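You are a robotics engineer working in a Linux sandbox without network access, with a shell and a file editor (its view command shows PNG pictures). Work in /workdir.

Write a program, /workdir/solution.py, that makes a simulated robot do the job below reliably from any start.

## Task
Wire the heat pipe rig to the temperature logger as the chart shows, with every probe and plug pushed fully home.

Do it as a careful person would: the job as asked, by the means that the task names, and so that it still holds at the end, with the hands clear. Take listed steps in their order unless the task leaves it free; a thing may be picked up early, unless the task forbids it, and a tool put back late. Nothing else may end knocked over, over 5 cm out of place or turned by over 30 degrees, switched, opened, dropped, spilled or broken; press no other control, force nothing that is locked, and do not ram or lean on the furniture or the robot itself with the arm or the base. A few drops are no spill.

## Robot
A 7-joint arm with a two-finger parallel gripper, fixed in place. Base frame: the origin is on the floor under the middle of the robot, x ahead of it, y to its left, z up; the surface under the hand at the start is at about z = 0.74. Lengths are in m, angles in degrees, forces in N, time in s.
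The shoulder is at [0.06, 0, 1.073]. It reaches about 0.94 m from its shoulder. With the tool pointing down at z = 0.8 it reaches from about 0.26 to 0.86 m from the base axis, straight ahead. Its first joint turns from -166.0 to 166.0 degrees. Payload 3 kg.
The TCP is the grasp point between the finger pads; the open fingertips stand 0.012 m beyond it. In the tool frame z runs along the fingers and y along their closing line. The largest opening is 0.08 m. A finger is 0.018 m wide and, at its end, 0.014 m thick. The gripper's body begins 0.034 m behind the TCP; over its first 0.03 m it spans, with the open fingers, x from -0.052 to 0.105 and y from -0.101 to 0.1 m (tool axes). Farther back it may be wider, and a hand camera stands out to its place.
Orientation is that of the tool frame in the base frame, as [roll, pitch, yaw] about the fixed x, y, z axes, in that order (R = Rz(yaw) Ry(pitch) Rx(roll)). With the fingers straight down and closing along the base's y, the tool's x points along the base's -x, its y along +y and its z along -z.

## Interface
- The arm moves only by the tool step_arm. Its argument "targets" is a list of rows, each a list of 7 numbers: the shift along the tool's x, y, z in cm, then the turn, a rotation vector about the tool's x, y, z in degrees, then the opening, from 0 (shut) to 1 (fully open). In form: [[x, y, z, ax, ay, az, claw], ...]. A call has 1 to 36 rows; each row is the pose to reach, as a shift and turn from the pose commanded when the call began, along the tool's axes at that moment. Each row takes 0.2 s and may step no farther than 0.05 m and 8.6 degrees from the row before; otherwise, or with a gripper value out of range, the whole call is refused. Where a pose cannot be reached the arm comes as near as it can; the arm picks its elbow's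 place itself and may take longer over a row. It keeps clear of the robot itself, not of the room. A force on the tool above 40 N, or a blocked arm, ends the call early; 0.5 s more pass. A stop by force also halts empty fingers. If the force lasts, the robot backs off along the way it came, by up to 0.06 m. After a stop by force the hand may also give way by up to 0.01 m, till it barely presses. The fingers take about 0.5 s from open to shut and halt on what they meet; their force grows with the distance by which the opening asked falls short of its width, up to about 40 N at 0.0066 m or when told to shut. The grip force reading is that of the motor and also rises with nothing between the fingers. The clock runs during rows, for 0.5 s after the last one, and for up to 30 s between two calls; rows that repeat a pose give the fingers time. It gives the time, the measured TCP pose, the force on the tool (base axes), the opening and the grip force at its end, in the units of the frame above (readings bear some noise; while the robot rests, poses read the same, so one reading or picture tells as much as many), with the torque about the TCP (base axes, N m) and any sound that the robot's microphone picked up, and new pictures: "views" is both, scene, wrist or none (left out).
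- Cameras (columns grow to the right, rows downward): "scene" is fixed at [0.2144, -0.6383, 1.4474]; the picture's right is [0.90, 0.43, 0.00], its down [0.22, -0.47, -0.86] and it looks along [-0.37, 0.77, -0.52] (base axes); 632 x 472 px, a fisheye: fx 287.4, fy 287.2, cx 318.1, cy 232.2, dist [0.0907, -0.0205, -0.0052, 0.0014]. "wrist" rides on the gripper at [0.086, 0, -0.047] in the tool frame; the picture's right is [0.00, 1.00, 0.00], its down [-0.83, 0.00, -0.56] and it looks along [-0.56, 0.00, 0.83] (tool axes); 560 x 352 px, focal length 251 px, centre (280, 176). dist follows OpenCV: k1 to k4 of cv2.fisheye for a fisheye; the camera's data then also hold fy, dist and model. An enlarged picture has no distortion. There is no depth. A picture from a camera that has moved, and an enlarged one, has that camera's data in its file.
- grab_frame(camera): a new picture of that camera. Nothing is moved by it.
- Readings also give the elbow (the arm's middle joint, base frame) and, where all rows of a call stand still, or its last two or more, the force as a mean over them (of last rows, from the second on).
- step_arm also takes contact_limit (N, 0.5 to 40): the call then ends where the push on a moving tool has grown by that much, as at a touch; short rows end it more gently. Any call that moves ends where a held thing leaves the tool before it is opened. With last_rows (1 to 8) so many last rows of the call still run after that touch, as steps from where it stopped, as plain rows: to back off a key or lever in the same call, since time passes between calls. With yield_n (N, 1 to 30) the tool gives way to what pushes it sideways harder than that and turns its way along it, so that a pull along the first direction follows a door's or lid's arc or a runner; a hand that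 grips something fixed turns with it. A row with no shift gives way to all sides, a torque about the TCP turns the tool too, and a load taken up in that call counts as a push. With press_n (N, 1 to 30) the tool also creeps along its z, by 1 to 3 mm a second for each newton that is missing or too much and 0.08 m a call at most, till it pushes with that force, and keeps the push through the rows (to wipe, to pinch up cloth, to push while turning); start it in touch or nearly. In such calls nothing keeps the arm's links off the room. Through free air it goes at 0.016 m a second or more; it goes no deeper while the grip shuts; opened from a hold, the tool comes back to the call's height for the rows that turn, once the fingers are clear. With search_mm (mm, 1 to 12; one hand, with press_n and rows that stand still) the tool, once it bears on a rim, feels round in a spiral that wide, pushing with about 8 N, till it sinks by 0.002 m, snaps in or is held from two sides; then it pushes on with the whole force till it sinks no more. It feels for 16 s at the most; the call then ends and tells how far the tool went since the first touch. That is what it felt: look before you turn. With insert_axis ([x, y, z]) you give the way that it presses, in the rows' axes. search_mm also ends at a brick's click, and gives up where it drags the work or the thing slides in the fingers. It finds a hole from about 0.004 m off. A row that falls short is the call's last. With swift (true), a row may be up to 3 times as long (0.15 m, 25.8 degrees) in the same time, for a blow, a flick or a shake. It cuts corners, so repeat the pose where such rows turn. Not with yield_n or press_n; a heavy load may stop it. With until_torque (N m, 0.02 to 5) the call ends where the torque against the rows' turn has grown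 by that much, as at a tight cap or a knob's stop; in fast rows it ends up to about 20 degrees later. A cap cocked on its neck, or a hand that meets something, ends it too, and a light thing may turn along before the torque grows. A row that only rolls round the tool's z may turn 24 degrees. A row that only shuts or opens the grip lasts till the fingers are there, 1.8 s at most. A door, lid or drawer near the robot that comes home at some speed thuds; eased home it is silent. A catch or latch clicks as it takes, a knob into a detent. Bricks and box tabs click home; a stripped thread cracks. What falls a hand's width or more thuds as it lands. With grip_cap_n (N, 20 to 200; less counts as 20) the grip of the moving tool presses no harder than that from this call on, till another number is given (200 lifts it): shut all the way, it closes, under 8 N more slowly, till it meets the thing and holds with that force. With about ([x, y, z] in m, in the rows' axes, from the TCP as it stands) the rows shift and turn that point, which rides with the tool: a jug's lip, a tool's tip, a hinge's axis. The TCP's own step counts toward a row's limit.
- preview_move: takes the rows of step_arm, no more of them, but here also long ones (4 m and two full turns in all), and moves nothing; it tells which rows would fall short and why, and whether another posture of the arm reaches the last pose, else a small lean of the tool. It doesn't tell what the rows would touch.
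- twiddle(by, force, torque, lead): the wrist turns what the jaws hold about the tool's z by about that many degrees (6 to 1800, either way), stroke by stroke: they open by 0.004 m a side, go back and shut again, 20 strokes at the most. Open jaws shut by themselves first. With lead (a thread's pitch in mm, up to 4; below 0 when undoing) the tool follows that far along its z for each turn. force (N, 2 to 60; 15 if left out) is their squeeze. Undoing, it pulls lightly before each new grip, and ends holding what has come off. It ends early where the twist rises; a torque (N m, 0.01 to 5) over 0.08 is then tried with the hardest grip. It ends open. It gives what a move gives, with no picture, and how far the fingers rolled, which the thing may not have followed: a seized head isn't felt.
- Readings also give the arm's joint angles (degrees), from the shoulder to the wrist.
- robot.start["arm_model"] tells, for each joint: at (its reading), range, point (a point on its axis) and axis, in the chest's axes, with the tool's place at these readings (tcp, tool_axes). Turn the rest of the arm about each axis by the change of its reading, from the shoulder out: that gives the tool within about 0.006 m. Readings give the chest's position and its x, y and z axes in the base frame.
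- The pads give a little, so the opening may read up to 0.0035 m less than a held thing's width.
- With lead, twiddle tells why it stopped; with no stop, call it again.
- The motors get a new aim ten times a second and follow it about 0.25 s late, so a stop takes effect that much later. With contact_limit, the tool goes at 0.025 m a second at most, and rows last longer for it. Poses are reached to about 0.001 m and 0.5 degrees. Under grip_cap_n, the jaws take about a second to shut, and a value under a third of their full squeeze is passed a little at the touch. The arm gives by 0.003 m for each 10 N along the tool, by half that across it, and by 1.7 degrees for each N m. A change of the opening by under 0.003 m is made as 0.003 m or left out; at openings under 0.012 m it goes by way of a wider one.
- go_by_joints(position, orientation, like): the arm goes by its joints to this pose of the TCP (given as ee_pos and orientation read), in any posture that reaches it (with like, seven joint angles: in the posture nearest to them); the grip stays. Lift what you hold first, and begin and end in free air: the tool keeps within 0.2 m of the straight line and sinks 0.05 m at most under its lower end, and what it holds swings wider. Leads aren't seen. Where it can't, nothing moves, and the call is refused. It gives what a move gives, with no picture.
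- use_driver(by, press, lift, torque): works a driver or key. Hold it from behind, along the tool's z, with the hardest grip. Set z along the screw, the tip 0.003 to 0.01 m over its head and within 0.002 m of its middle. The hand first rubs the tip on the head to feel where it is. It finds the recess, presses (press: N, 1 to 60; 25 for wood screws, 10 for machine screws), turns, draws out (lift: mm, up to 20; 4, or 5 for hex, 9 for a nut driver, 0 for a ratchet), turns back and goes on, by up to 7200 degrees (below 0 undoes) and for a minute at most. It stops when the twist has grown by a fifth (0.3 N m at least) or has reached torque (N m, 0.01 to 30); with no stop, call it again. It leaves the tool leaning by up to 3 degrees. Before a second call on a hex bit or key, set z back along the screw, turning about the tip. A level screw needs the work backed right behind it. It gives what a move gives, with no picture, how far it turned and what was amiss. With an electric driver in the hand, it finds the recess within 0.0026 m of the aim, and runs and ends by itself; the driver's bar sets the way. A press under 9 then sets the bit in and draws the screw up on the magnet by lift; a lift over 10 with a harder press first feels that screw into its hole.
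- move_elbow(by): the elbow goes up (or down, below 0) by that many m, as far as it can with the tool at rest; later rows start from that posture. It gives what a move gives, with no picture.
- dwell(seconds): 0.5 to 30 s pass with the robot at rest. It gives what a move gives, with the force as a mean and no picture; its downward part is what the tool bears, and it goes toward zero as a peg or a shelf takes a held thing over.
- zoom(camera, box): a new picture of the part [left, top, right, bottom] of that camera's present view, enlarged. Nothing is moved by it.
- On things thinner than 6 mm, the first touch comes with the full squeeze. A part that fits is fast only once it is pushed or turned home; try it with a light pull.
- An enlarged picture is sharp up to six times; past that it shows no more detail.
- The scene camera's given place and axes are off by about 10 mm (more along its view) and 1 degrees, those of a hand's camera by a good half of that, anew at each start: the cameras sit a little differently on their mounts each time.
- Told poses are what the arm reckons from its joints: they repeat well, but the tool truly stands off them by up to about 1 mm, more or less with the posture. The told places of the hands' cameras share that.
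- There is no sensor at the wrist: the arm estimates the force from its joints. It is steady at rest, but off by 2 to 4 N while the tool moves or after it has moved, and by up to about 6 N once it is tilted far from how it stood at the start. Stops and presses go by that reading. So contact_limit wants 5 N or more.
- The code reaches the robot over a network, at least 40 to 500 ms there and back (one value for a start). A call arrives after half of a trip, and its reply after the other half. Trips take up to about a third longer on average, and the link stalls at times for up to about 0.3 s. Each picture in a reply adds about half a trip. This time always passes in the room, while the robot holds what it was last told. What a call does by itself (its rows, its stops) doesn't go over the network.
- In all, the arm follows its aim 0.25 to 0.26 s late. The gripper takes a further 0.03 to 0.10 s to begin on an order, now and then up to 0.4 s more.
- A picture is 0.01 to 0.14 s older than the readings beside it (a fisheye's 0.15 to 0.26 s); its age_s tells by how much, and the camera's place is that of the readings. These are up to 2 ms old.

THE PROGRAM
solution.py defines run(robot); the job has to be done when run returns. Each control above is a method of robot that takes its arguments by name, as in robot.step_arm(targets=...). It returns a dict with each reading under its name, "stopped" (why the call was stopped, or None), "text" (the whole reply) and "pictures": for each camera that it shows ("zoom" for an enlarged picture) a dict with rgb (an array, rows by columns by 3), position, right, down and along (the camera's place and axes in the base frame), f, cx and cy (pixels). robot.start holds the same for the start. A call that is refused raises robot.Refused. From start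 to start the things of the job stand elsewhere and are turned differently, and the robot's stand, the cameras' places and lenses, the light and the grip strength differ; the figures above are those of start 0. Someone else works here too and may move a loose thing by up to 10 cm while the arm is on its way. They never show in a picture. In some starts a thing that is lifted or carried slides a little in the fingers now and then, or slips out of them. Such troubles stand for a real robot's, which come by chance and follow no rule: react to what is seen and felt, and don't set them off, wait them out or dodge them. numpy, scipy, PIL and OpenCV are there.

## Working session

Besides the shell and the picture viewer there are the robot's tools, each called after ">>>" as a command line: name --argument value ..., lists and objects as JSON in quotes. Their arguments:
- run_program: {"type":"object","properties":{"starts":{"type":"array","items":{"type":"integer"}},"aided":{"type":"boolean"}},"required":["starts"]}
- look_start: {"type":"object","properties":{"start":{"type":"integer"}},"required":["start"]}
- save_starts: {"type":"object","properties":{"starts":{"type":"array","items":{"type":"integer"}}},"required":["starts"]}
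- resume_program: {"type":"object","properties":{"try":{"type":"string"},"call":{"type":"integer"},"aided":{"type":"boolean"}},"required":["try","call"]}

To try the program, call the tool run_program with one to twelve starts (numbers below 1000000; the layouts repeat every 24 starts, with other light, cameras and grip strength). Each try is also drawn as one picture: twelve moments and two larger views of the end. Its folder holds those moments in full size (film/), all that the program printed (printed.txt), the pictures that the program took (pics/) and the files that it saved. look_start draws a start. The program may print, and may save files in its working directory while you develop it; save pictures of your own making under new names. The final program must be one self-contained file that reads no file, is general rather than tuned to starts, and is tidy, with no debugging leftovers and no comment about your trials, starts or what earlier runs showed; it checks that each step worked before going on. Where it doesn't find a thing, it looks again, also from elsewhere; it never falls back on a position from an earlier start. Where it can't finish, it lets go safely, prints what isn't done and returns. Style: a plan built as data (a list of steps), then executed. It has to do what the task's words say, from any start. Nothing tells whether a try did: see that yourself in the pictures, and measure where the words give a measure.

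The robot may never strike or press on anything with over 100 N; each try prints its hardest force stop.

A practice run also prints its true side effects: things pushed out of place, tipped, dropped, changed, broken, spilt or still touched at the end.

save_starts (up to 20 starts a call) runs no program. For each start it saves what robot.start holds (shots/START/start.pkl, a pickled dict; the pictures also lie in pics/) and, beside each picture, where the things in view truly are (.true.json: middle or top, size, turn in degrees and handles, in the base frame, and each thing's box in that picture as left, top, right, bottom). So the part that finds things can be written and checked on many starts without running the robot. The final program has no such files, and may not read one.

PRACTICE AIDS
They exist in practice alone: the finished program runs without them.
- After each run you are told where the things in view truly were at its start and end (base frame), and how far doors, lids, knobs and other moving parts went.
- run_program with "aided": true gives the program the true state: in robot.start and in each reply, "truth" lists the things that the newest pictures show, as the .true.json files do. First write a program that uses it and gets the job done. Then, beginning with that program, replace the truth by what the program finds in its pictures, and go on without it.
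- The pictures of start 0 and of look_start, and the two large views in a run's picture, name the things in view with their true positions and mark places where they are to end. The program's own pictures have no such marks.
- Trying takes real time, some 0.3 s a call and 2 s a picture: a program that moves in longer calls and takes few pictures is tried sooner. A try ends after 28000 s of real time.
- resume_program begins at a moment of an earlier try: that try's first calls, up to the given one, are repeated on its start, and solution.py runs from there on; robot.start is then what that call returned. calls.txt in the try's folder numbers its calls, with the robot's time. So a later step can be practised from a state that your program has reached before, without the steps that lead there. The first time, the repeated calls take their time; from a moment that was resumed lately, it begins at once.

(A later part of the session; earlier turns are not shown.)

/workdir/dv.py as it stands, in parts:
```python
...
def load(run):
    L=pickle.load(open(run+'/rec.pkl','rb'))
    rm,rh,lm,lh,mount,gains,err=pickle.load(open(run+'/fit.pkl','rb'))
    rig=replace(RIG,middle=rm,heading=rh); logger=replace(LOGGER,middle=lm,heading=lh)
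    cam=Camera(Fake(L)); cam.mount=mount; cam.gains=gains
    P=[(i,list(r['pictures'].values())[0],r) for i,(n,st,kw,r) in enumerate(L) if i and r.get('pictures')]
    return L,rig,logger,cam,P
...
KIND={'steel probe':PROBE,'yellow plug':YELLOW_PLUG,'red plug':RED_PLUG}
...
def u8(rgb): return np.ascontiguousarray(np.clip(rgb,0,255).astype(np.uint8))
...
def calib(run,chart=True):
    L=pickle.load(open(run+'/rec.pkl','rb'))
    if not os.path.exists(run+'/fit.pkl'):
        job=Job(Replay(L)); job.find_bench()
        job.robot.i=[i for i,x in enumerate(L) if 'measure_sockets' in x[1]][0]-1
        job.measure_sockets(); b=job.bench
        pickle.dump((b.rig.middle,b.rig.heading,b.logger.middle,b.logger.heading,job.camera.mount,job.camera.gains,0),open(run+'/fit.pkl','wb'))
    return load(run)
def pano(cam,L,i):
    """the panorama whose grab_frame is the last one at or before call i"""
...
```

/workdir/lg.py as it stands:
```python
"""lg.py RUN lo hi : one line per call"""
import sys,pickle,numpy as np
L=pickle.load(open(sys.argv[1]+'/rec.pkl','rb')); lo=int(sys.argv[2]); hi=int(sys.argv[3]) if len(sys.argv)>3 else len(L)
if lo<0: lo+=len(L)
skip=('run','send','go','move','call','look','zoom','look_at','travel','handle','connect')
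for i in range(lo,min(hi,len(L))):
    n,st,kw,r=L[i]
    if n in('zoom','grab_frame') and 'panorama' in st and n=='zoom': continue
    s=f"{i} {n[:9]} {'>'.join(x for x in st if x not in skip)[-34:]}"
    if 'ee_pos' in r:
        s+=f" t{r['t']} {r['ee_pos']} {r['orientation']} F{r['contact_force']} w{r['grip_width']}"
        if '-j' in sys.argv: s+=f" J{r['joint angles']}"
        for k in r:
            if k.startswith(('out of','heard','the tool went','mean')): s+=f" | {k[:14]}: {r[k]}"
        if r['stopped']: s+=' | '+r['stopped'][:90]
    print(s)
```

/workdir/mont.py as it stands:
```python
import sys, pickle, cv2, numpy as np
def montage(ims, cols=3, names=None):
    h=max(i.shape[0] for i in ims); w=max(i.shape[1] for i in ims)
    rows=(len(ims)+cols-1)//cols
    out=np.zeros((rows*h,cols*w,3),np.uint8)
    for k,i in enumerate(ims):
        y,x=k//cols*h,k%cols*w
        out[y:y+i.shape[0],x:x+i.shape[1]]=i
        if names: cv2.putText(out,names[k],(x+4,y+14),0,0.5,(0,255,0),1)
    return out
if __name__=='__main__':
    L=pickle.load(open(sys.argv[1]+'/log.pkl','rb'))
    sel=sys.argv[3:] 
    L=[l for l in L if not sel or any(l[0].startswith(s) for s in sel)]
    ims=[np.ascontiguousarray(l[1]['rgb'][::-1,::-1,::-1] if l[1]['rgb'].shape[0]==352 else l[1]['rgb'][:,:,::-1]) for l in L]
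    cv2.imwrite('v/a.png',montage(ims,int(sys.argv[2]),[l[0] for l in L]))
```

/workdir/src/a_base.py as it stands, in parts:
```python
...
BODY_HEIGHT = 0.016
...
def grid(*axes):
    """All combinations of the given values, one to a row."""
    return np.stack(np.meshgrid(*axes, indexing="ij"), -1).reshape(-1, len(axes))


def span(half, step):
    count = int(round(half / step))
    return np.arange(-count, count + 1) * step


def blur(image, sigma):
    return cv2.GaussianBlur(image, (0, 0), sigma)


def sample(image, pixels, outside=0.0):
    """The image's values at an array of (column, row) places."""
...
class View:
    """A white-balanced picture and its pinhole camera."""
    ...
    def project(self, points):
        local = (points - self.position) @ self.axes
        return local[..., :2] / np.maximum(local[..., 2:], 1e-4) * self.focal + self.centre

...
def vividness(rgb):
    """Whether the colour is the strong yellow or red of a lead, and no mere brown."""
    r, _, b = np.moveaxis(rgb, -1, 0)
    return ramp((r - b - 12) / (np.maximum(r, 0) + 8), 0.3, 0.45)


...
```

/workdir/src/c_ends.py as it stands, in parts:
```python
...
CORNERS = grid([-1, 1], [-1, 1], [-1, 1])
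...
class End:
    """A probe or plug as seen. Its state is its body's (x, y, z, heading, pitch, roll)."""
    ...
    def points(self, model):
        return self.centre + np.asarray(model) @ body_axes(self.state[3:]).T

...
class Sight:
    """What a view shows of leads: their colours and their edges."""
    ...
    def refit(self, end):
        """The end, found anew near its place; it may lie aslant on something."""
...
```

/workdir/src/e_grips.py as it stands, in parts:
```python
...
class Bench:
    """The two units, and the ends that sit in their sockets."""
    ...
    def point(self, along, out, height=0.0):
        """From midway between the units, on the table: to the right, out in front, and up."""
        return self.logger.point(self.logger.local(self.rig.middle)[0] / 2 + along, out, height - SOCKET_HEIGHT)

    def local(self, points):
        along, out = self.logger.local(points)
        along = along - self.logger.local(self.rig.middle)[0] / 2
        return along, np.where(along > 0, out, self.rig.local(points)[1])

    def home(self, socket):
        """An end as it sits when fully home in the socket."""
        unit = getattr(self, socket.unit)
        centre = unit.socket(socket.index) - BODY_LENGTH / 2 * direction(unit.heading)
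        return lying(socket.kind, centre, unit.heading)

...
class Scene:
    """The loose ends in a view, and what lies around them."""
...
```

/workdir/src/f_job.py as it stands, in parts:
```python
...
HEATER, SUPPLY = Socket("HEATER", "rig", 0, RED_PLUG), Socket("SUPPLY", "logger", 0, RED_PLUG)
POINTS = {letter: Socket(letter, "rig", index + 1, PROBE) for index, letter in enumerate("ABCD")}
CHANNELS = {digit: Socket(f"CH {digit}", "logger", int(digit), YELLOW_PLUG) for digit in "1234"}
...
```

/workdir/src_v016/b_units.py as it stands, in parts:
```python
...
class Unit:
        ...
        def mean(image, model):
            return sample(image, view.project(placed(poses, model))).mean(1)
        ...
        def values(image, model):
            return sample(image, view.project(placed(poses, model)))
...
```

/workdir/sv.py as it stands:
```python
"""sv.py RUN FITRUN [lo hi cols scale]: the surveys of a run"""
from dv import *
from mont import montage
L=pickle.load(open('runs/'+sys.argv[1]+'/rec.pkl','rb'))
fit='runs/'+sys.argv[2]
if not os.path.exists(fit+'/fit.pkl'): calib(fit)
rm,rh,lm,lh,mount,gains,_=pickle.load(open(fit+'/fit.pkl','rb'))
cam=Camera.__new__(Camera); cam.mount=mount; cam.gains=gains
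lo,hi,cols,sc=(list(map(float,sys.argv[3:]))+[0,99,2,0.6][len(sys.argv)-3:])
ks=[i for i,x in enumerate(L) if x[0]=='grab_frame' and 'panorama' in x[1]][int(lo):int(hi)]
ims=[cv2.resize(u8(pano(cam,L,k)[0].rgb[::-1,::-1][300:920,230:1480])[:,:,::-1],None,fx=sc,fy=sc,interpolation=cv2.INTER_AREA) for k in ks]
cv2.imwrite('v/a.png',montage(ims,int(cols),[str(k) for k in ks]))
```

```bash
cd /workdir && python sv.py 026_start47 026_start47 0 6 2 0.62 2>&1 | tail -12 | cut -c1-250; python lg.py runs/026_start47 60 112 | cut -c1-170
```

```text
65 step_arm on>carry>pick_up>look_closely>step t111.7 [0.8113, -0.0191, 0.8397] [-179.7, 23.0, 125.4] F[-0.7, 3.0, 0.7] w0.08
66 move_elbo y>pick_up>look_closely>raise_elbow t113.0 [0.8109, -0.0191, 0.8396] [-179.6, 23.0, 125.4] F[-1.0, 1.5, 0.0] w0.08 | out of reach, : row 1
67 zoom work_on>carry>pick_up>look_closely
68 step_arm ork_on>carry>pick_up>close_on>step t116.2 [0.8115, -0.0225, 0.7772] [-179.8, 23.0, 124.5] F[-0.9, 1.9, 1.4] w0.0291
69 step_arm ork_on>carry>pick_up>close_on>step t119.1 [0.8108, -0.0225, 0.7547] [-179.8, 23.0, 124.5] F[-1.4, 1.2, 2.3] w0.0291
70 step_arm n>carry>pick_up>close_on>grip>step t120.8 [0.8108, -0.0226, 0.7549] [-179.7, 23.1, 124.0] F[-1.7, 1.0, 3.0] w0.015 | mean force: [-1.87, 1.24, 2.76]
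71 step_arm r_faces>work_on>carry>pick_up>step t122.6 [0.8118, -0.0226, 0.8242] [-179.8, 23.0, 124.0] F[-1.7, 2.1, -0.6] w0.015
72 step_arm _faces>work_on>carry>lay_down>step t125.2 [0.8117, -0.0622, 0.7664] [-179.9, 22.9, 155.4] F[-0.8, 1.3, 0.3] w0.015
73 step_arm _faces>work_on>carry>lay_down>step t127.2 [0.8119, -0.0624, 0.7559] [-179.9, 22.9, 155.4] F[-0.3, 1.3, 1.8] w0.015
74 step_arm on>carry>lay_down>let_go>grip>step t128.7 [0.8119, -0.0624, 0.756] [-179.9, 22.9, 155.9] F[-0.7, 1.9, 1.2] w0.024 | mean force: [-0.49, 1.8, 1.38]
75 step_arm work_on>carry>lay_down>let_go>step t130.3 [0.811, -0.0622, 0.8153] [-179.9, 22.9, 155.9] F[-0.6, 2.5, 0.3] w0.024
76 step_arm clear_faces>survey>step t134.2 [0.5559, 0.1929, 1.2025] [179.9, -16.2, -134.2] F[-1.3, -0.6, -0.3] w0.0797 | mean force: [-1.66, -0.4, 0.19]
77 go_by_joi ear_faces>survey>straighten>unwind t136.0 [0.5561, 0.1921, 1.2028] [179.8, -16.1, -134.2] F[-0.5, 0.3, -0.3] w0.0797
78 grab_fram clear_faces>survey>panorama
85 step_arm on>carry>pick_up>look_closely>step t145.6 [0.9161, 0.0126, 0.8453] [-179.9, 30.3, -156.3] F[-1.4, 1.2, 0.5] w0.0797
86 zoom work_on>carry>pick_up>look_closely
87 step_arm ork_on>carry>pick_up>close_on>step t148.4 [0.918, 0.0086, 0.78] [179.9, 29.8, -146.9] F[-0.6, 1.2, 0.0] w0.0509
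88 step_arm ork_on>carry>pick_up>close_on>step t151.3 [0.9181, 0.0089, 0.7585] [179.9, 29.8, -146.9] F[-1.3, 0.5, 0.3] w0.0509
89 step_arm n>carry>pick_up>close_on>grip>step t153.0 [0.9183, 0.0088, 0.7588] [180.0, 29.8, -146.9] F[-1.5, 0.1, 2.4] w0.0291 | mean force: [-1.52, 0.19, 1.61]
90 step_arm r_faces>work_on>carry>pick_up>step t154.9 [0.9186, 0.0091, 0.8246] [180.0, 29.8, -146.9] F[-0.4, 0.8, -2.0] w0.0291
91 step_arm _faces>work_on>carry>lay_down>step t158.5 [0.7766, -0.1157, 0.7707] [179.9, 29.8, -134.6] F[-1.0, 1.2, -0.6] w0.0291
92 step_arm _faces>work_on>carry>lay_down>step t160.6 [0.7764, -0.1154, 0.7596] [179.8, 29.8, -134.6] F[-0.8, 0.1, 0.1] w0.0291
93 step_arm on>carry>lay_down>let_go>grip>step t162.3 [0.7764, -0.1154, 0.7597] [179.8, 29.8, -134.6] F[-0.8, 0.2, 0.2] w0.0381 | mean force: [-0.8, 0.22, 0.23]
94 step_arm work_on>carry>lay_down>let_go>step t163.9 [0.776, -0.1154, 0.8189] [179.8, 29.8, -134.6] F[-0.9, 0.1, -1.5] w0.0381
95 step_arm clear_faces>survey>step t168.0 [0.5567, 0.1917, 1.2032] [-179.9, -16.2, -134.5] F[-0.6, 0.1, -0.1] w0.0797 | mean force: [-1.17, 0.2, 0.53]
96 grab_fram clear_faces>survey>panorama
103 step_arm survey>step t175.5 [0.5568, 0.1917, 1.2031] [-179.9, -16.2, -134.5] F[-0.5, 0.1, 0.3] w0.0797 | mean force: [-0.48, 0.1, 0.08]
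104 grab_fram survey>panorama
111 step_arm on>carry>pick_up>look_closely>step t186.3 [0.4726, 0.3075, 0.8421] [179.7, 5.2, -32.9] F[-1.2, -0.1, -0.2] w0.0797
```

View /workdir/v/a.png

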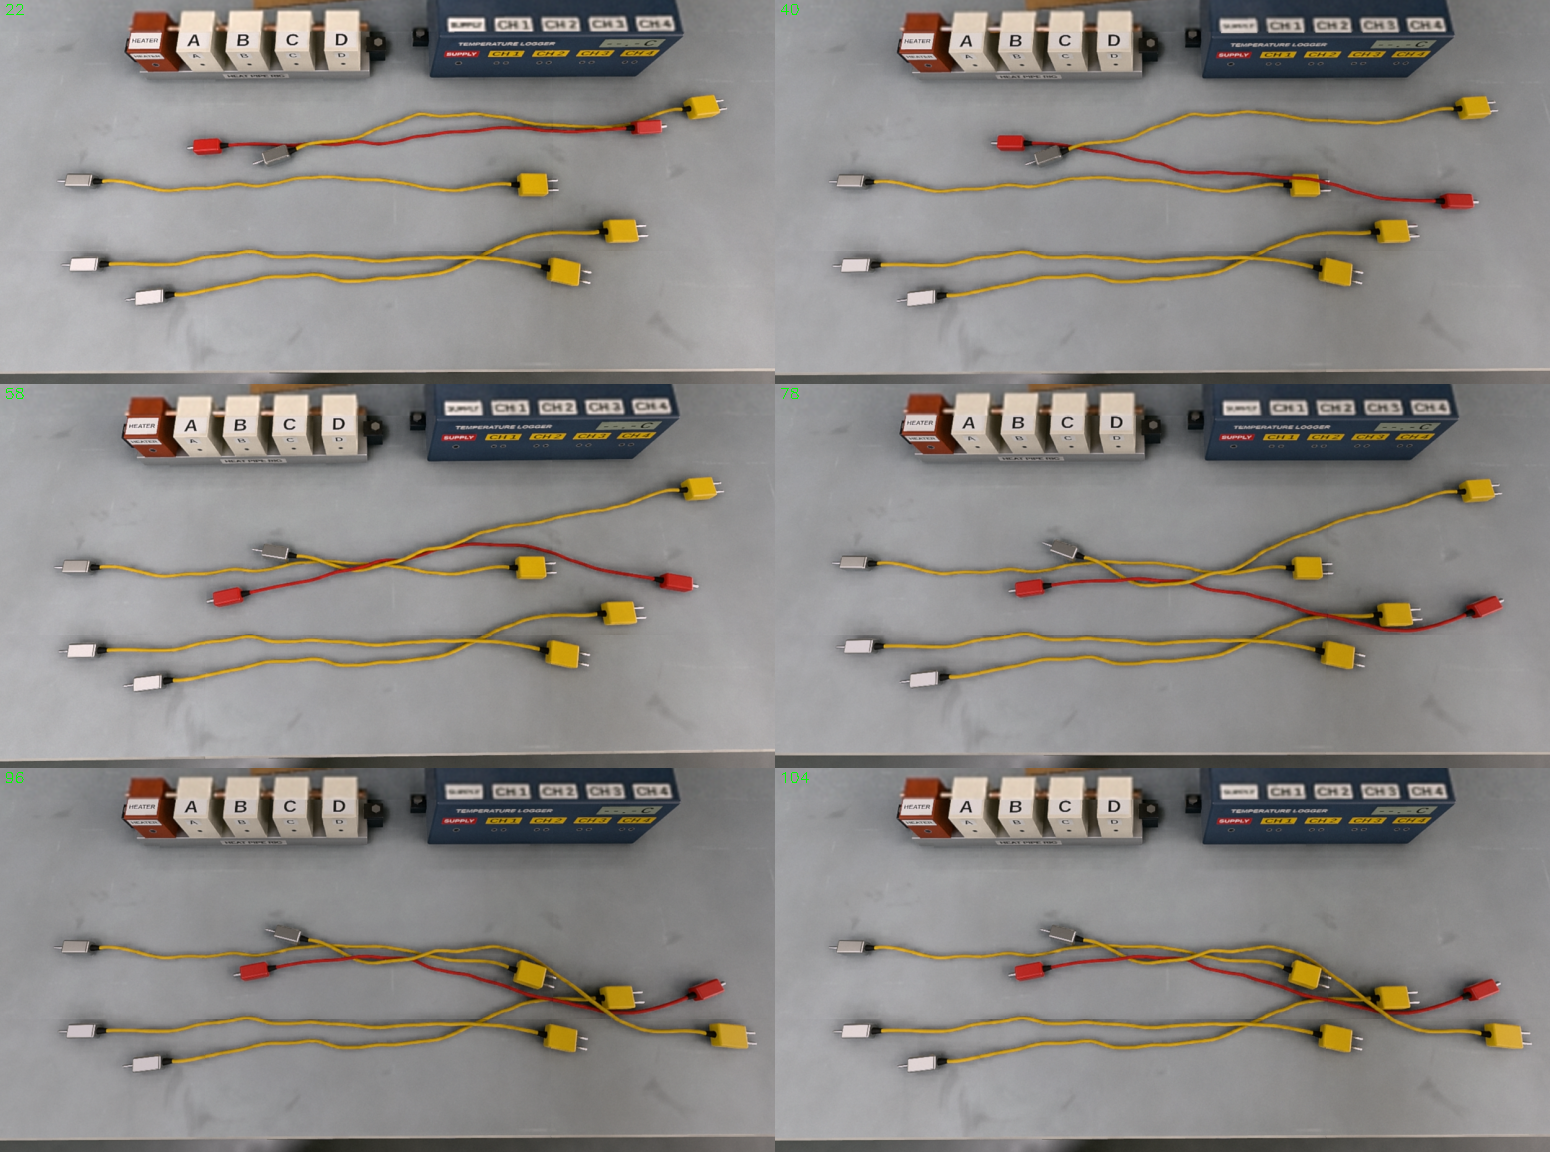

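```bash
cd /workdir && sed -i 's/\[300:920,230:1480\]/[200:920,230:1680]/' sv.py && python sv.py 026_start47 026_start47 6 10 2 0.55 2>&1 | tail -12 | cut -c1-250; python lg.py runs/026_start47 134 152 | cut -c1-200
```

```text
134 move_elbo y>pick_up>look_closely>raise_elbow t237.1 [0.6875, 0.0535, 0.8432] [-179.8, 22.7, 130.8] F[-0.7, 1.0, 0.7] w0.08 | out of reach, : row 1
135 zoom work_on>carry>pick_up>look_closely
136 step_arm ork_on>carry>pick_up>close_on>step t240.9 [0.6883, 0.0495, 0.7804] [-179.8, 22.7, 134.0] F[-2.5, 1.0, 1.1] w0.0285
137 step_arm ork_on>carry>pick_up>close_on>step t243.8 [0.6879, 0.0495, 0.7587] [-179.8, 22.7, 134.0] F[-2.0, 0.5, 2.4] w0.0285
138 step_arm n>carry>pick_up>close_on>grip>step t245.5 [0.6879, 0.0495, 0.7585] [-179.8, 22.7, 134.0] F[-1.5, 0.1, 3.7] w0.015 | mean force: [-1.83, 0.24, 3.34]
139 step_arm work_on>carry>pick_up>step t247.3 [0.688, 0.0493, 0.8232] [-179.8, 22.7, 134.0] F[-2.2, 0.8, 0.4] w0.015
140 step_arm work_on>carry>insert>step t250.8 [0.6879, 0.193, 0.8238] [179.8, 22.7, -134.7] F[-0.6, -0.5, -1.2] w0.0154
141 move_elbo work_on>carry>insert>raise_elbow t252.9 [0.6874, 0.1931, 0.8236] [179.8, 22.7, -134.8] F[-1.0, 0.0, -0.9] w0.0154 | out of reach, : row 1
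142 step_arm work_on>carry>insert>step t255.2 [0.7248, 0.2312, 0.7913] [179.8, 22.6, -134.8] F[-2.3, -0.4, -0.7] w0.0154
143 step_arm on>carry>insert>feel_for_hole>step t260.9 [0.7425, 0.249, 0.792] [179.1, 20.1, -134.8] F[-3.3, -1.2, -0.1] w0.0154 | mean force: [-7.56, -5.31, -0.28] | the tool went : [0.0053, 0.005, 0.
144 step_arm work_on>carry>insert>push>step t263.2 [0.7421, 0.2487, 0.7915] [179.8, 21.8, -134.6] F[-22.4, -15.0, 5.2] w0.0154
145 step_arm work_on>carry>insert>push>step t264.4 [0.742, 0.2486, 0.791] [-179.8, 22.7, -134.5] F[-1.3, -1.7, -0.7] w0.0154
146 step_arm k_on>carry>insert>let_go>grip>step t266.1 [0.7421, 0.249, 0.7912] [180.0, 23.0, -134.6] F[-0.6, -1.1, -0.7] w0.0243 | mean force: [-0.84, -1.21, -0.69]
147 step_arm work_on>carry>insert>let_go>step t267.8 [0.7424, 0.2489, 0.8514] [180.0, 23.0, -134.6] F[-1.9, 0.2, -0.8] w0.0243
148 step_arm survey>step t271.1 [0.5562, 0.1917, 1.2026] [179.9, -16.0, -134.6] F[-1.3, -0.2, 0.8] w0.08 | mean force: [-2.12, -0.39, 0.57]
149 grab_fram survey>panorama
```

View /workdir/v/a.png

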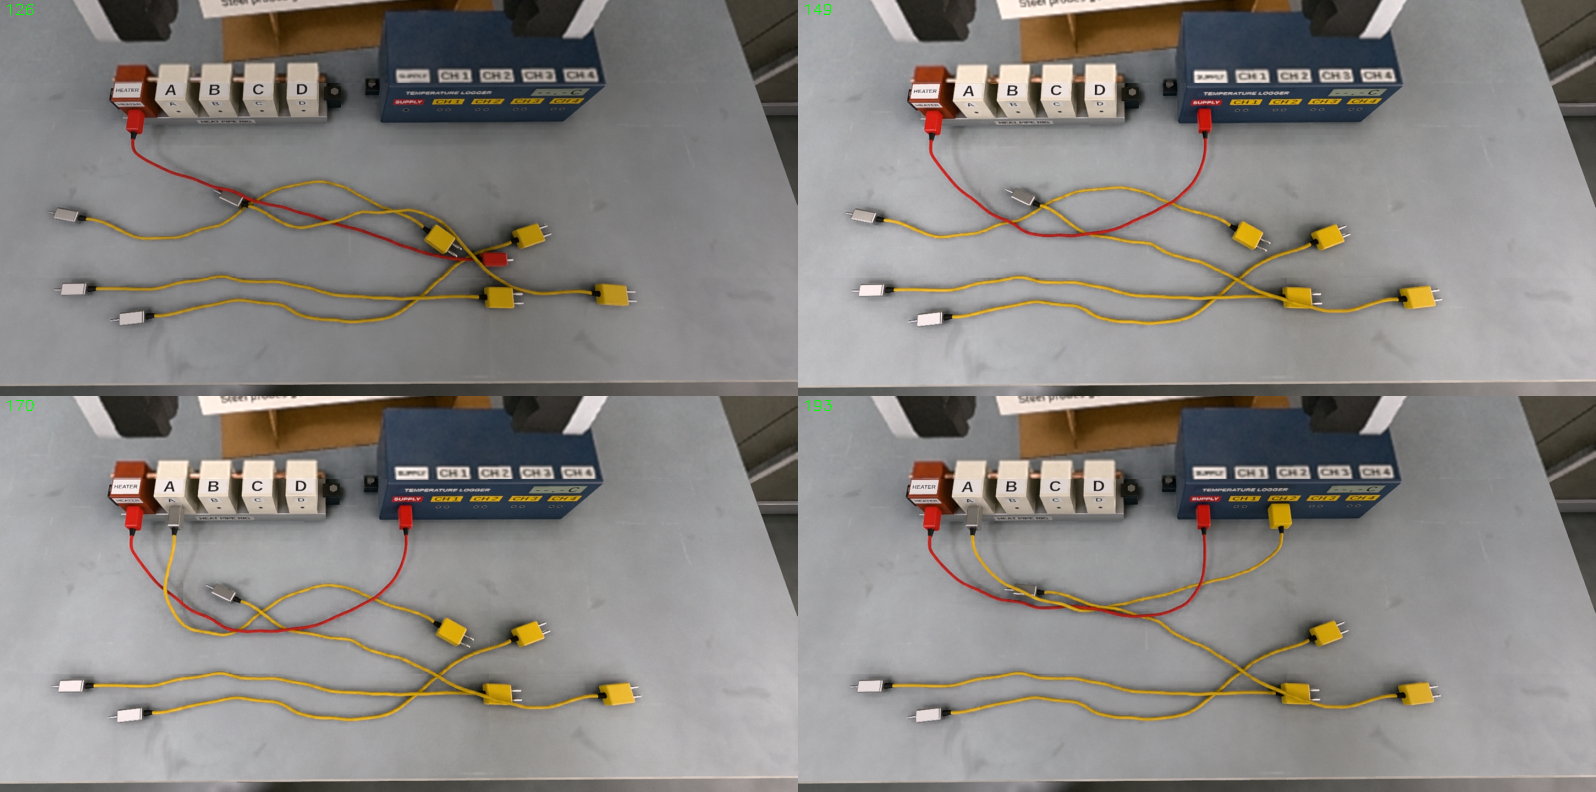

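```bash
cd /workdir && python sv.py 026_start47 026_start47 10 18 2 0.55 2>&1 | tail -12 | cut -c1-250; python lg.py runs/026_start47 240 300 | cut -c1-150 | grep -v survey | head -30
```

```text
245 step_arm on>carry>pick_up>look_closely>step t460.7 [0.3006, 0.3859, 0.8391] [179.9, 5.0, -41.0] F[-0.5, 0.2, 0.7] w0.08
246 zoom work_on>carry>pick_up>look_closely
247 step_arm ork_on>carry>pick_up>close_on>step t463.8 [0.3035, 0.3862, 0.7761] [179.9, 5.0, -42.9] F[-1.1, -1.4, 1.6] w0.0288
248 step_arm ork_on>carry>pick_up>close_on>step t466.7 [0.303, 0.3865, 0.7537] [179.9, 5.0, -42.9] F[-0.1, 0.4, 1.2] w0.0288
249 step_arm n>carry>pick_up>close_on>grip>step t468.3 [0.303, 0.3865, 0.7538] [179.9, 5.1, -42.9] F[0.0, 0.2, 1.2] w0.0154 | mean force: [-0.01, 0.24
250 step_arm work_on>carry>pick_up>step t470.2 [0.3032, 0.3865, 0.8251] [179.9, 5.0, -42.9] F[0.2, 0.0, -2.3] w0.0154
251 step_arm work_on>carry>insert>step t473.7 [0.5562, 0.3305, 0.8246] [179.9, 4.9, -134.2] F[-1.1, 1.0, 0.2] w0.0154
252 step_arm work_on>carry>insert>step t475.9 [0.5915, 0.3659, 0.7873] [179.9, 4.9, -134.2] F[-1.5, -0.3, 0.1] w0.0154
253 step_arm on>carry>insert>feel_for_hole>step t480.4 [0.6044, 0.3794, 0.788] [179.7, 4.1, -134.9] F[1.2, 1.4, -1.2] w0.0154 | mean force: [-5.16, -4
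254 step_arm work_on>carry>insert>push>step t482.9 [0.6061, 0.3809, 0.7875] [179.7, 4.6, -134.6] F[-18.2, -13.0, 6.0] w0.0154 | heard: snap
255 step_arm work_on>carry>insert>push>step t484.2 [0.6061, 0.3809, 0.7874] [179.9, 5.0, -134.5] F[1.7, 3.4, -1.3] w0.0154
256 step_arm k_on>carry>insert>let_go>grip>step t486.3 [0.6061, 0.3808, 0.7874] [179.8, 5.0, -134.5] F[-1.4, 0.7, 0.2] w0.0243 | mean force: [-1.54, 0
257 step_arm work_on>carry>insert>let_go>step t488.0 [0.6053, 0.3798, 0.8468] [179.8, 5.0, -134.5] F[0.2, 0.4, -1.1] w0.0243
267 step_arm on>carry>pick_up>look_closely>step t504.9 [0.6652, 0.0317, 0.8401] [179.8, 23.0, 102.0] F[-0.5, 1.8, 1.9] w0.08
268 move_elbo y>pick_up>look_closely>raise_elbow t506.3 [0.6654, 0.0305, 0.8403] [179.8, 23.0, 101.9] F[-1.1, 0.8, 0.9] w0.08 | out of reach, : row 1
269 zoom work_on>carry>pick_up>look_closely
270 step_arm ork_on>carry>pick_up>close_on>step t509.5 [0.6648, 0.0313, 0.7773] [179.8, 22.9, 102.0] F[-1.2, 1.8, 1.6] w0.0374
271 step_arm ork_on>carry>pick_up>close_on>step t512.3 [0.664, 0.0308, 0.7553] [179.8, 22.9, 102.0] F[-1.0, 2.2, 2.4] w0.0374
272 step_arm n>carry>pick_up>close_on>grip>step t514.0 [0.664, 0.0309, 0.7554] [179.8, 22.9, 102.0] F[-0.9, 1.9, 2.6] w0.023 | mean force: [-0.9, 2.02
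273 step_arm work_on>carry>pick_up>step t515.9 [0.6644, 0.0314, 0.8243] [179.8, 22.9, 102.0] F[-0.4, 2.4, -0.2] w0.023
274 step_arm work_on>carry>insert>step t520.2 [0.8305, 0.0534, 0.8238] [179.8, 23.2, -134.8] F[-0.6, 0.1, -1.8] w0.023
275 move_elbo work_on>carry>insert>raise_elbow t522.1 [0.8304, 0.0537, 0.8246] [179.9, 23.0, -134.7] F[-1.1, 0.1, -0.7] w0.023 | out of reach, : row 1
276 step_arm work_on>carry>insert>step t524.4 [0.8652, 0.089, 0.7893] [-179.8, 23.2, -134.5] F[-1.5, 0.5, -1.5] w0.023
277 step_arm on>carry>insert>feel_for_hole>step t529.0 [0.88, 0.1039, 0.7894] [179.7, 22.3, -134.5] F[-1.4, -0.3, -1.8] w0.023 | mean force: [-6.8, -4
278 step_arm work_on>carry>insert>push>step t531.3 [0.8802, 0.1038, 0.7892] [179.7, 22.6, -134.5] F[-30.0, -12.3, 4.9] w0.023
279 step_arm work_on>carry>insert>push>step t532.6 [0.8801, 0.1037, 0.789] [180.0, 23.0, -134.4] F[-0.6, -1.0, -1.8] w0.023
280 step_arm k_on>carry>insert>let_go>grip>step t534.1 [0.8801, 0.1038, 0.7892] [180.0, 23.0, -134.5] F[-0.7, 0.2, -1.5] w0.0301 | mean force: [-0.62,
281 step_arm work_on>carry>insert>let_go>step t535.8 [0.8804, 0.1039, 0.8488] [-179.9, 23.1, -134.5] F[0.4, 0.1, -1.1] w0.0301
```

View /workdir/v/a.png

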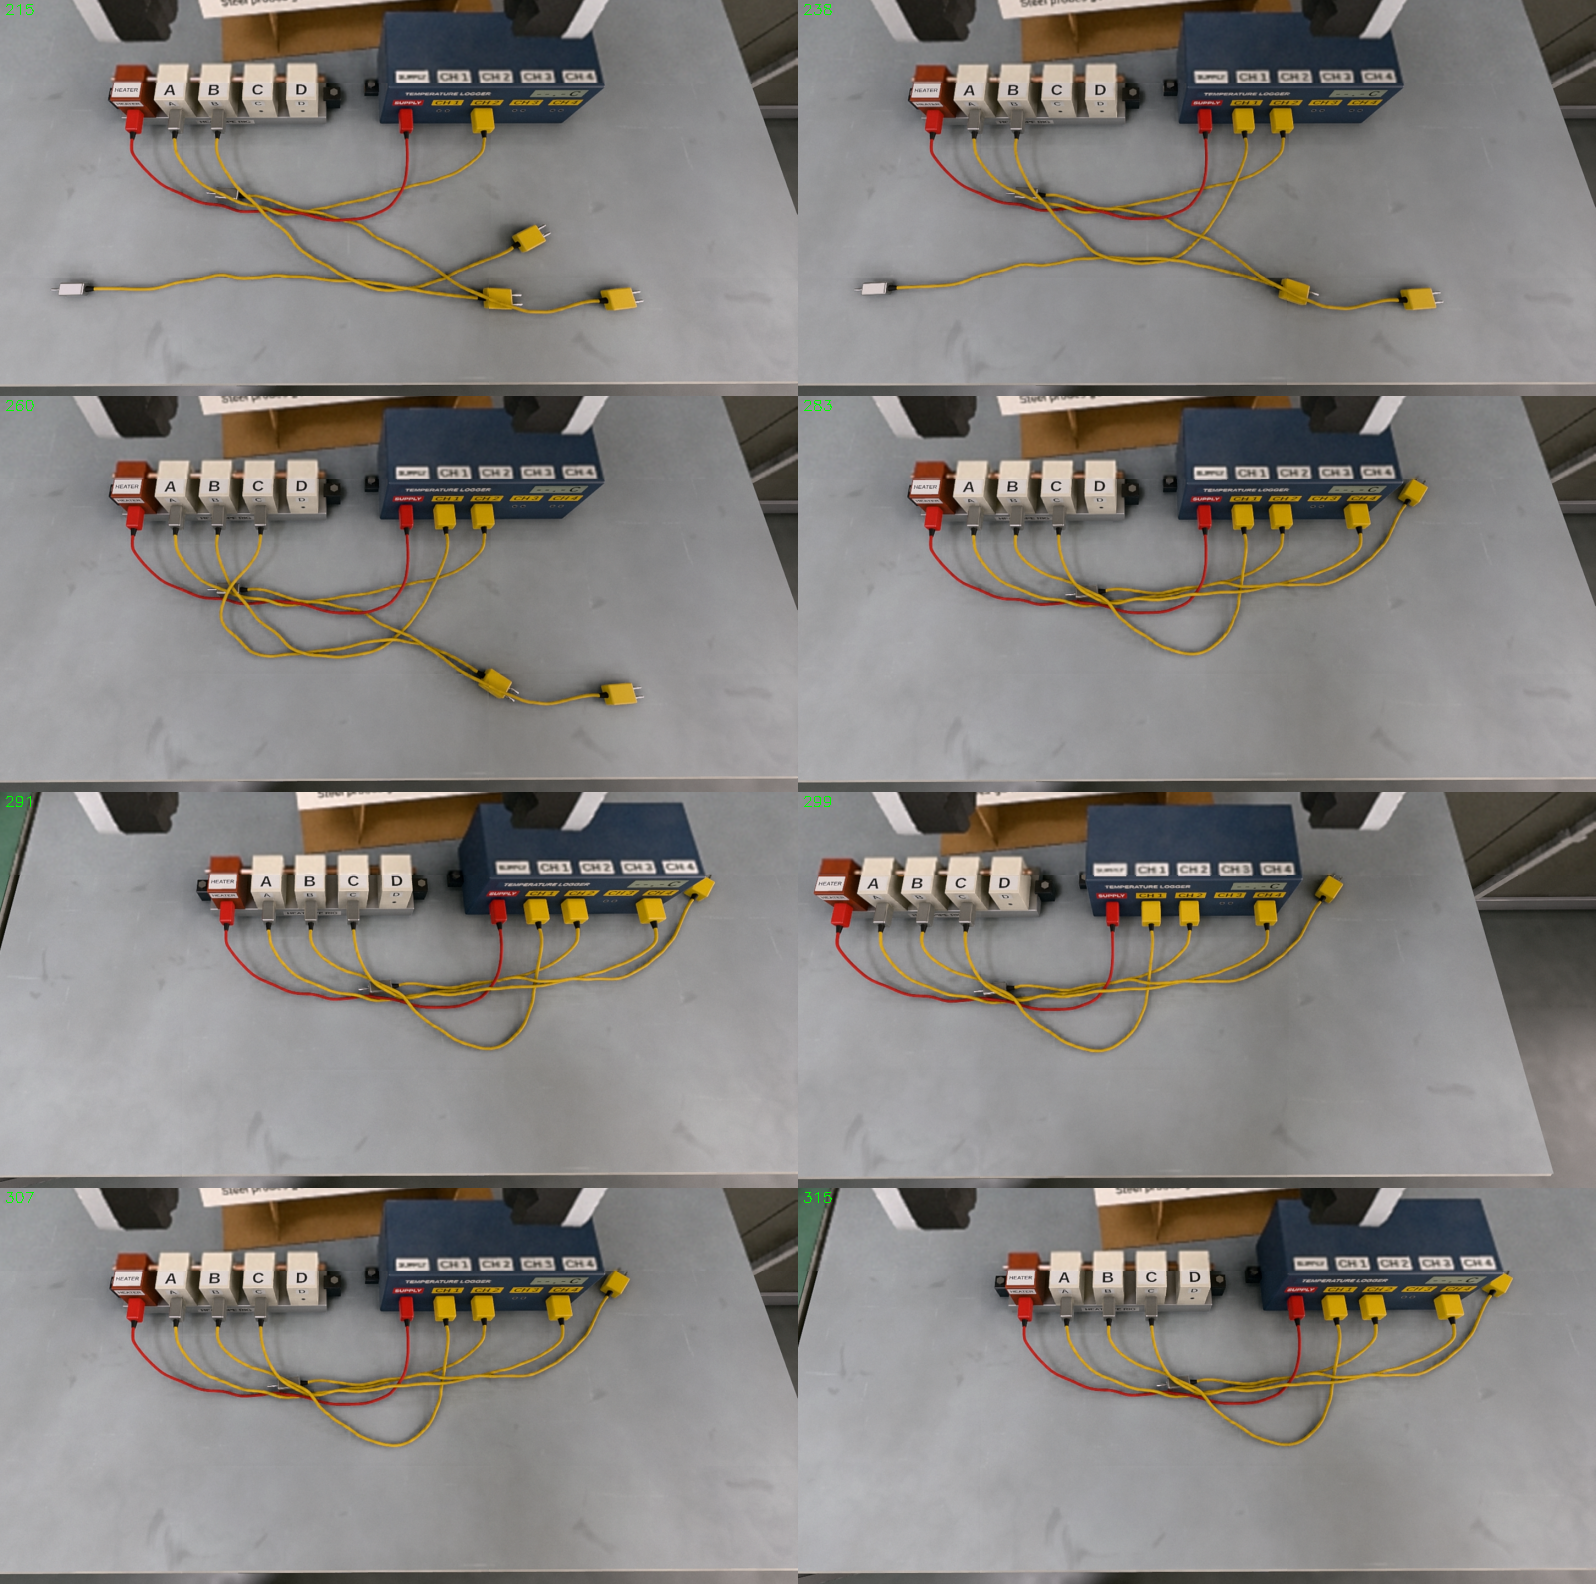

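```bash
cd /workdir && cat > t22.py <<'EOF'
from dv import *
import dv
from mont import montage
L,rig,logger,cam,P=calib('runs/026_start47'); b=Bench(rig,logger)
ims=[]
v=cam.view(list(L[269][3]['pictures'].values())[0]); ims.append(cv2.resize(u8(v.rgb)[::-1,::-1,::-1],None,fx=1.4,fy=1.4))
s=Sight(v,np.array([0.665,0.035,0.748])); E=Scene(b,s).ends; print([(e.kind.name,round(e.score,2)) for e in E])
e=Sight(v,E[0].centre,0.3).refit(E[0])
top = grid(span(0.01, 0.001), span(e.kind.width / 2 - 0.004, 0.001), [BODY_HEIGHT / 2]).reshape(21, -1, 3)
rgb = sample(blur(v.rgb, 0.4 * s.millimetre), v.project(e.points(top)))
lap=np.abs(cv2.Laplacian(np.log(rgb[..., :2].mean(-1) + 25), -1))[1:-1, 1:-1]
print([(t,round(float((lap>t).mean()),2)) for t in (0.01,0.02,0.03,0.045,0.06)])
dv.LEAST_SCORE=0.2
seat={170:'HEATER SUPPLY A',193:'HEATER SUPPLY A CH2',216:'HEATER SUPPLY A CH2 B',238:'HEATER SUPPLY A CH2 B CH1',260:'HEATER SUPPLY A CH2 B CH1 C',283:'HEATER SUPPLY A CH2 B CH1 C CH4',291:'HEATER SUPPLY A CH2 B CH1 C CH4',299:'HEATER SUPPLY A CH2 B CH1 C CH4'}
for k,names in seat.items():
    b.seated={s:b.home(s) for s in [HEATER,SUPPLY,*POINTS.values(),*CHANNELS.values()] if s.label.replace(' ','') in names.split()}
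    view,_=pano(cam,L,k); sc=Scene(b,Sight(view,b.point(0,0.15)))
    print(k,[(e.kind.name[:1],round(e.score,2),*np.round(b.local(e.centre),2).tolist()) for e in sc.ends][:11])
    if k in(193,238,283):
        c=view.project(b.point(-0.12,0.135)); ims.append(cv2.resize(cv2.getRectSubPix(u8(view.rgb),(260,164),(float(c[0]),float(c[1])))[::-1,::-1,::-1],(784,493),interpolation=cv2.INTER_CUBIC))
cv2.imwrite('v/a.png',montage(ims,2,['269','193','238','283']))
EOF
python t22.py | cut -c1-330
```

```text
[('yellow plug', 0.85)]
[(0.01, 0.36), (0.02, 0.17), (0.03, 0.07), (0.045, 0.06), (0.06, 0.05)]
170 [('y', 0.89, 0.22, 0.16), ('y', 0.88, 0.13, 0.16), ('y', 0.86, 0.32, 0.24), ('y', 0.81, 0.18, 0.24), ('s', 0.79, -0.27, 0.26), ('s', 0.78, -0.34, 0.23), ('s', 0.76, -0.17, 0.11), ('s', 0.36, 0.14, 0.24), ('s', 0.35, 0.19, 0.16), ('s', 0.29, 0.16, 0.18), ('s', 0.27, 0.15, 0.22)]
193 [('y', 0.9, 0.22, 0.16), ('y', 0.87, 0.32, 0.24), ('y', 0.82, 0.18, 0.24), ('s', 0.79, -0.27, 0.26), ('s', 0.75, -0.34, 0.23), ('y', 0.38, -0.13, 0.11), ('s', 0.4, 0.15, 0.21), ('s', 0.37, 0.19, 0.16), ('y', 0.24, 0.15, 0.23), ('s', 0.26, 0.15, 0.25), ('s', 0.25, 0.13, 0.21)]
216 [('y', 0.9, 0.22, 0.16), ('y', 0.87, 0.32, 0.24), ('y', 0.82, 0.18, 0.24), ('s', 0.75, -0.34, 0.23), ('y', 0.48, -0.13, 0.12), ('s', 0.42, 0.15, 0.21), ('s', 0.36, 0.2, 0.16), ('y', 0.23, 0.15, 0.23), ('s', 0.29, 0.12, 0.24), ('s', 0.27, -0.19, 0.11), ('s', 0.26, 0.14, 0.21)]
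238 [('y', 0.86, 0.32, 0.24), ('y', 0.7, 0.17, 0.23), ('s', 0.78, -0.34, 0.23), ('y', 0.47, -0.13, 0.12), ('s', 0.41, 0.14, 0.24), ('s', 0.3, -0.19, 0.12), ('s', 0.25, 0.2, 0.22), ('s', 0.24, 0.29, 0.22), ('s', 0.21, -0.04, 0.14)]
260 [('y', 0.86, 0.32, 0.24), ('y', 0.84, 0.17, 0.22), ('y', 0.57, -0.16, 0.11), ('y', 0.35, -0.13, 0.12), ('y', 0.3, 0.15, 0.21), ('y', 0.25, 0.04, 0.17), ('s', 0.31, -0.19, 0.12), ('s', 0.24, 0.21, 0.23)]
283 [('y', 0.47, -0.08, 0.11), ('y', 0.38, -0.04, 0.12), ('y', 0.37, 0.12, 0.1), ('y', 0.33, 0.03, 0.11), ('y', 0.32, 0.01, 0.11), ('s', 0.37, -0.11, 0.1), ('s', 0.32, -0.07, 0.13), ('s', 0.25, 0.31, 0.04)]
291 [('y', 0.46, -0.08, 0.11), ('y', 0.4, 0.03, 0.11), ('y', 0.38, 0.12, 0.1), ('y', 0.37, 0.0, 0.11), ('y', 0.37, -0.05, 0.12), ('s', 0.32, -0.07, 0.13), ('s', 0.31, -0.11, 0.1), ('s', 0.24, 0.06, 0.17), ('s', 0.23, 0.32, 0.02)]
299 [('y', 0.49, -0.08, 0.11), ('y', 0.34, 0.12, 0.1), ('y', 0.32, 0.04, 0.11), ('y', 0.27, 0.0, 0.12), ('s', 0.29, -0.03, 0.14), ('s', 0.28, -0.1, 0.1), ('s', 0.24, 0.3, 0.04)]
```

View /workdir/v/a.png

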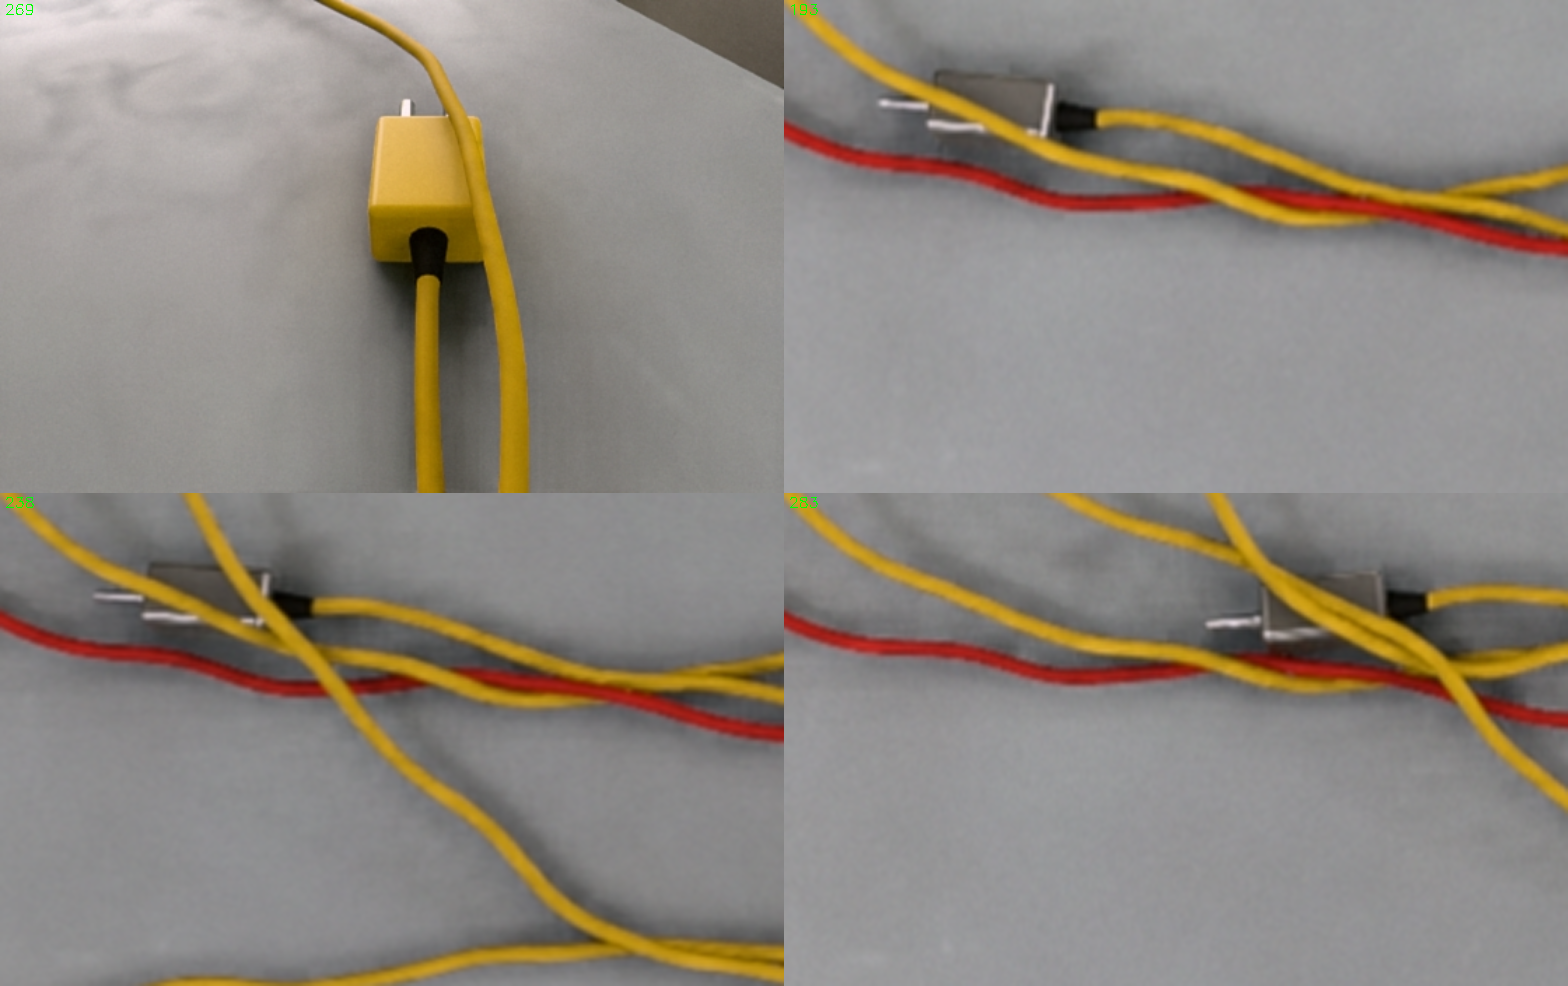

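```bash
cd /workdir && cat > t23.py <<'EOF'
"""cache close looks: view, fitted end, whether it was then gripped"""
from dv import *
rows=[]
for run in sys.argv[1:]:
    if not os.path.exists(run+'/rec.pkl'): continue
    try: L,rig,logger,cam,P=calib(run)
    except Exception as x: print(run,x); continue
    b=Bench(rig,logger)
    for i,p,r in P:
        if 'look_closely' not in L[i][1]: continue
        v=cam.view(p); tcp=np.array([x[3]['ee_pos'] for x in L[:i] if 'ee_pos' in x[3]][-1]); tcp[2]=b.table+0.008
        E=Scene(b,Sight(v,tcp)).ends
        E=[e for e in E if np.linalg.norm(e.centre-tcp)<0.025]
        if not E: print(run,i,'none'); continue
        e=Sight(v,E[0].centre,0.3).refit(E[0])
        rows.append((run[5:],i,e.kind.name,e.state,e.score,(v.rgb.astype(np.float16),v.position,v.axes,v.focal,v.centre)))
    del L,P
pickle.dump(rows,open('v/close.pkl','wb')); print(len(rows))
EOF
time python t23.py runs/026_* runs/019_* runs/015_start{3,13,4,7,8,16,17,20,21} 2>&1 | tail -12
```

```text
runs/015_start3 187 none
runs/015_start3 395 none
runs/015_start21 420 none
runs/015_start21 490 none
340
real	3m11.441s
user	3m3.223s
sys	0m8.474s
```

```bash
cd /workdir && cat > t24.py <<'EOF'
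from dv import *
from mont import montage
R=pickle.load(open('v/close.pkl','rb'))
def marks(s,end):
    v=s.view; w=end.kind.width/2
    top=grid(span(0.012,0.0005),span(w-0.002,0.0005),[BODY_HEIGHT/2])
    light=blur(np.log(np.maximum(v.rgb[...,:2].mean(-1),0)+25),0.35*s.millimetre)
    lap=cv2.Laplacian(light,-1)*s.millimetre**2
    val=sample(lap,v.project(end.points(top)))
    hull=np.zeros(light.shape,np.uint8)
    cv2.fillConvexPoly(hull,cv2.convexHull(np.round(v.project(end.points(CORNERS*[0.015,w,0.008]))).astype(np.int32)),1)
    face=np.zeros(light.shape,np.uint8)
    cv2.fillConvexPoly(face,cv2.convexHull(np.round(v.project(end.points(CORNERS*[0.015,w,0]+[0,0,0.009]))).astype(np.int32)),1)
    d=cv2.distanceTransform(1-hull,cv2.DIST_L2,3)/s.millimetre; d2=cv2.distanceTransform(1-face,cv2.DIST_L2,3)/s.millimetre
    ring=(d>1.5)&(d2<3.5)
    touch=(vividness(v.rgb)*ring).sum()/s.millimetre**2
    return touch,np.mean(val>0.03),np.mean(val>0.06),np.mean(val>0.12)
rows=[]
for run,i,kind,state,score,(rgb,*cam) in R:
    if kind!='yellow plug': continue
    v=View(rgb.astype(np.float32),*cam); e=End(KIND[kind],state,score); s=Sight(v,e.centre)
    m=marks(s,e); c=v.project(e.centre); h=int(s.millimetre*32)
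    im=u8(v.rgb); 
    im=cv2.getRectSubPix(im,(2*h,2*h),(float(c[0]),float(c[1])))
    rows.append((run,i,m,cv2.resize(im[::-1,::-1,::-1],(200,200))))
M=np.array([r[2] for r in rows]); print(len(M),np.round(np.percentile(M,[50,90,97,100],axis=0),3))
picks=[]
for c,n in ((0,16),(1,8),(3,8)): picks+=[k for k in np.argsort(-M[:,c]) if k not in picks][:n]
cv2.imwrite('v/a.png',montage([rows[k][3] for k in picks],8,[f"{rows[k][0][9:]} {rows[k][2][0]:.0f} "+' '.join(f'{x:.2f}'[1:] for x in rows[k][2][1:]) for k in picks]))
EOF
python t24.py
```

```text
118 [[0.0000e+00 6.7000e-02 1.4000e-02 0.0000e+00]
 [4.3805e+01 1.3700e-01 4.3000e-02 2.3000e-02]
 [8.0075e+01 1.7700e-01 5.5000e-02 4.3000e-02]
 [8.8423e+01 1.9000e-01 8.3000e-02 6.1000e-02]]
```

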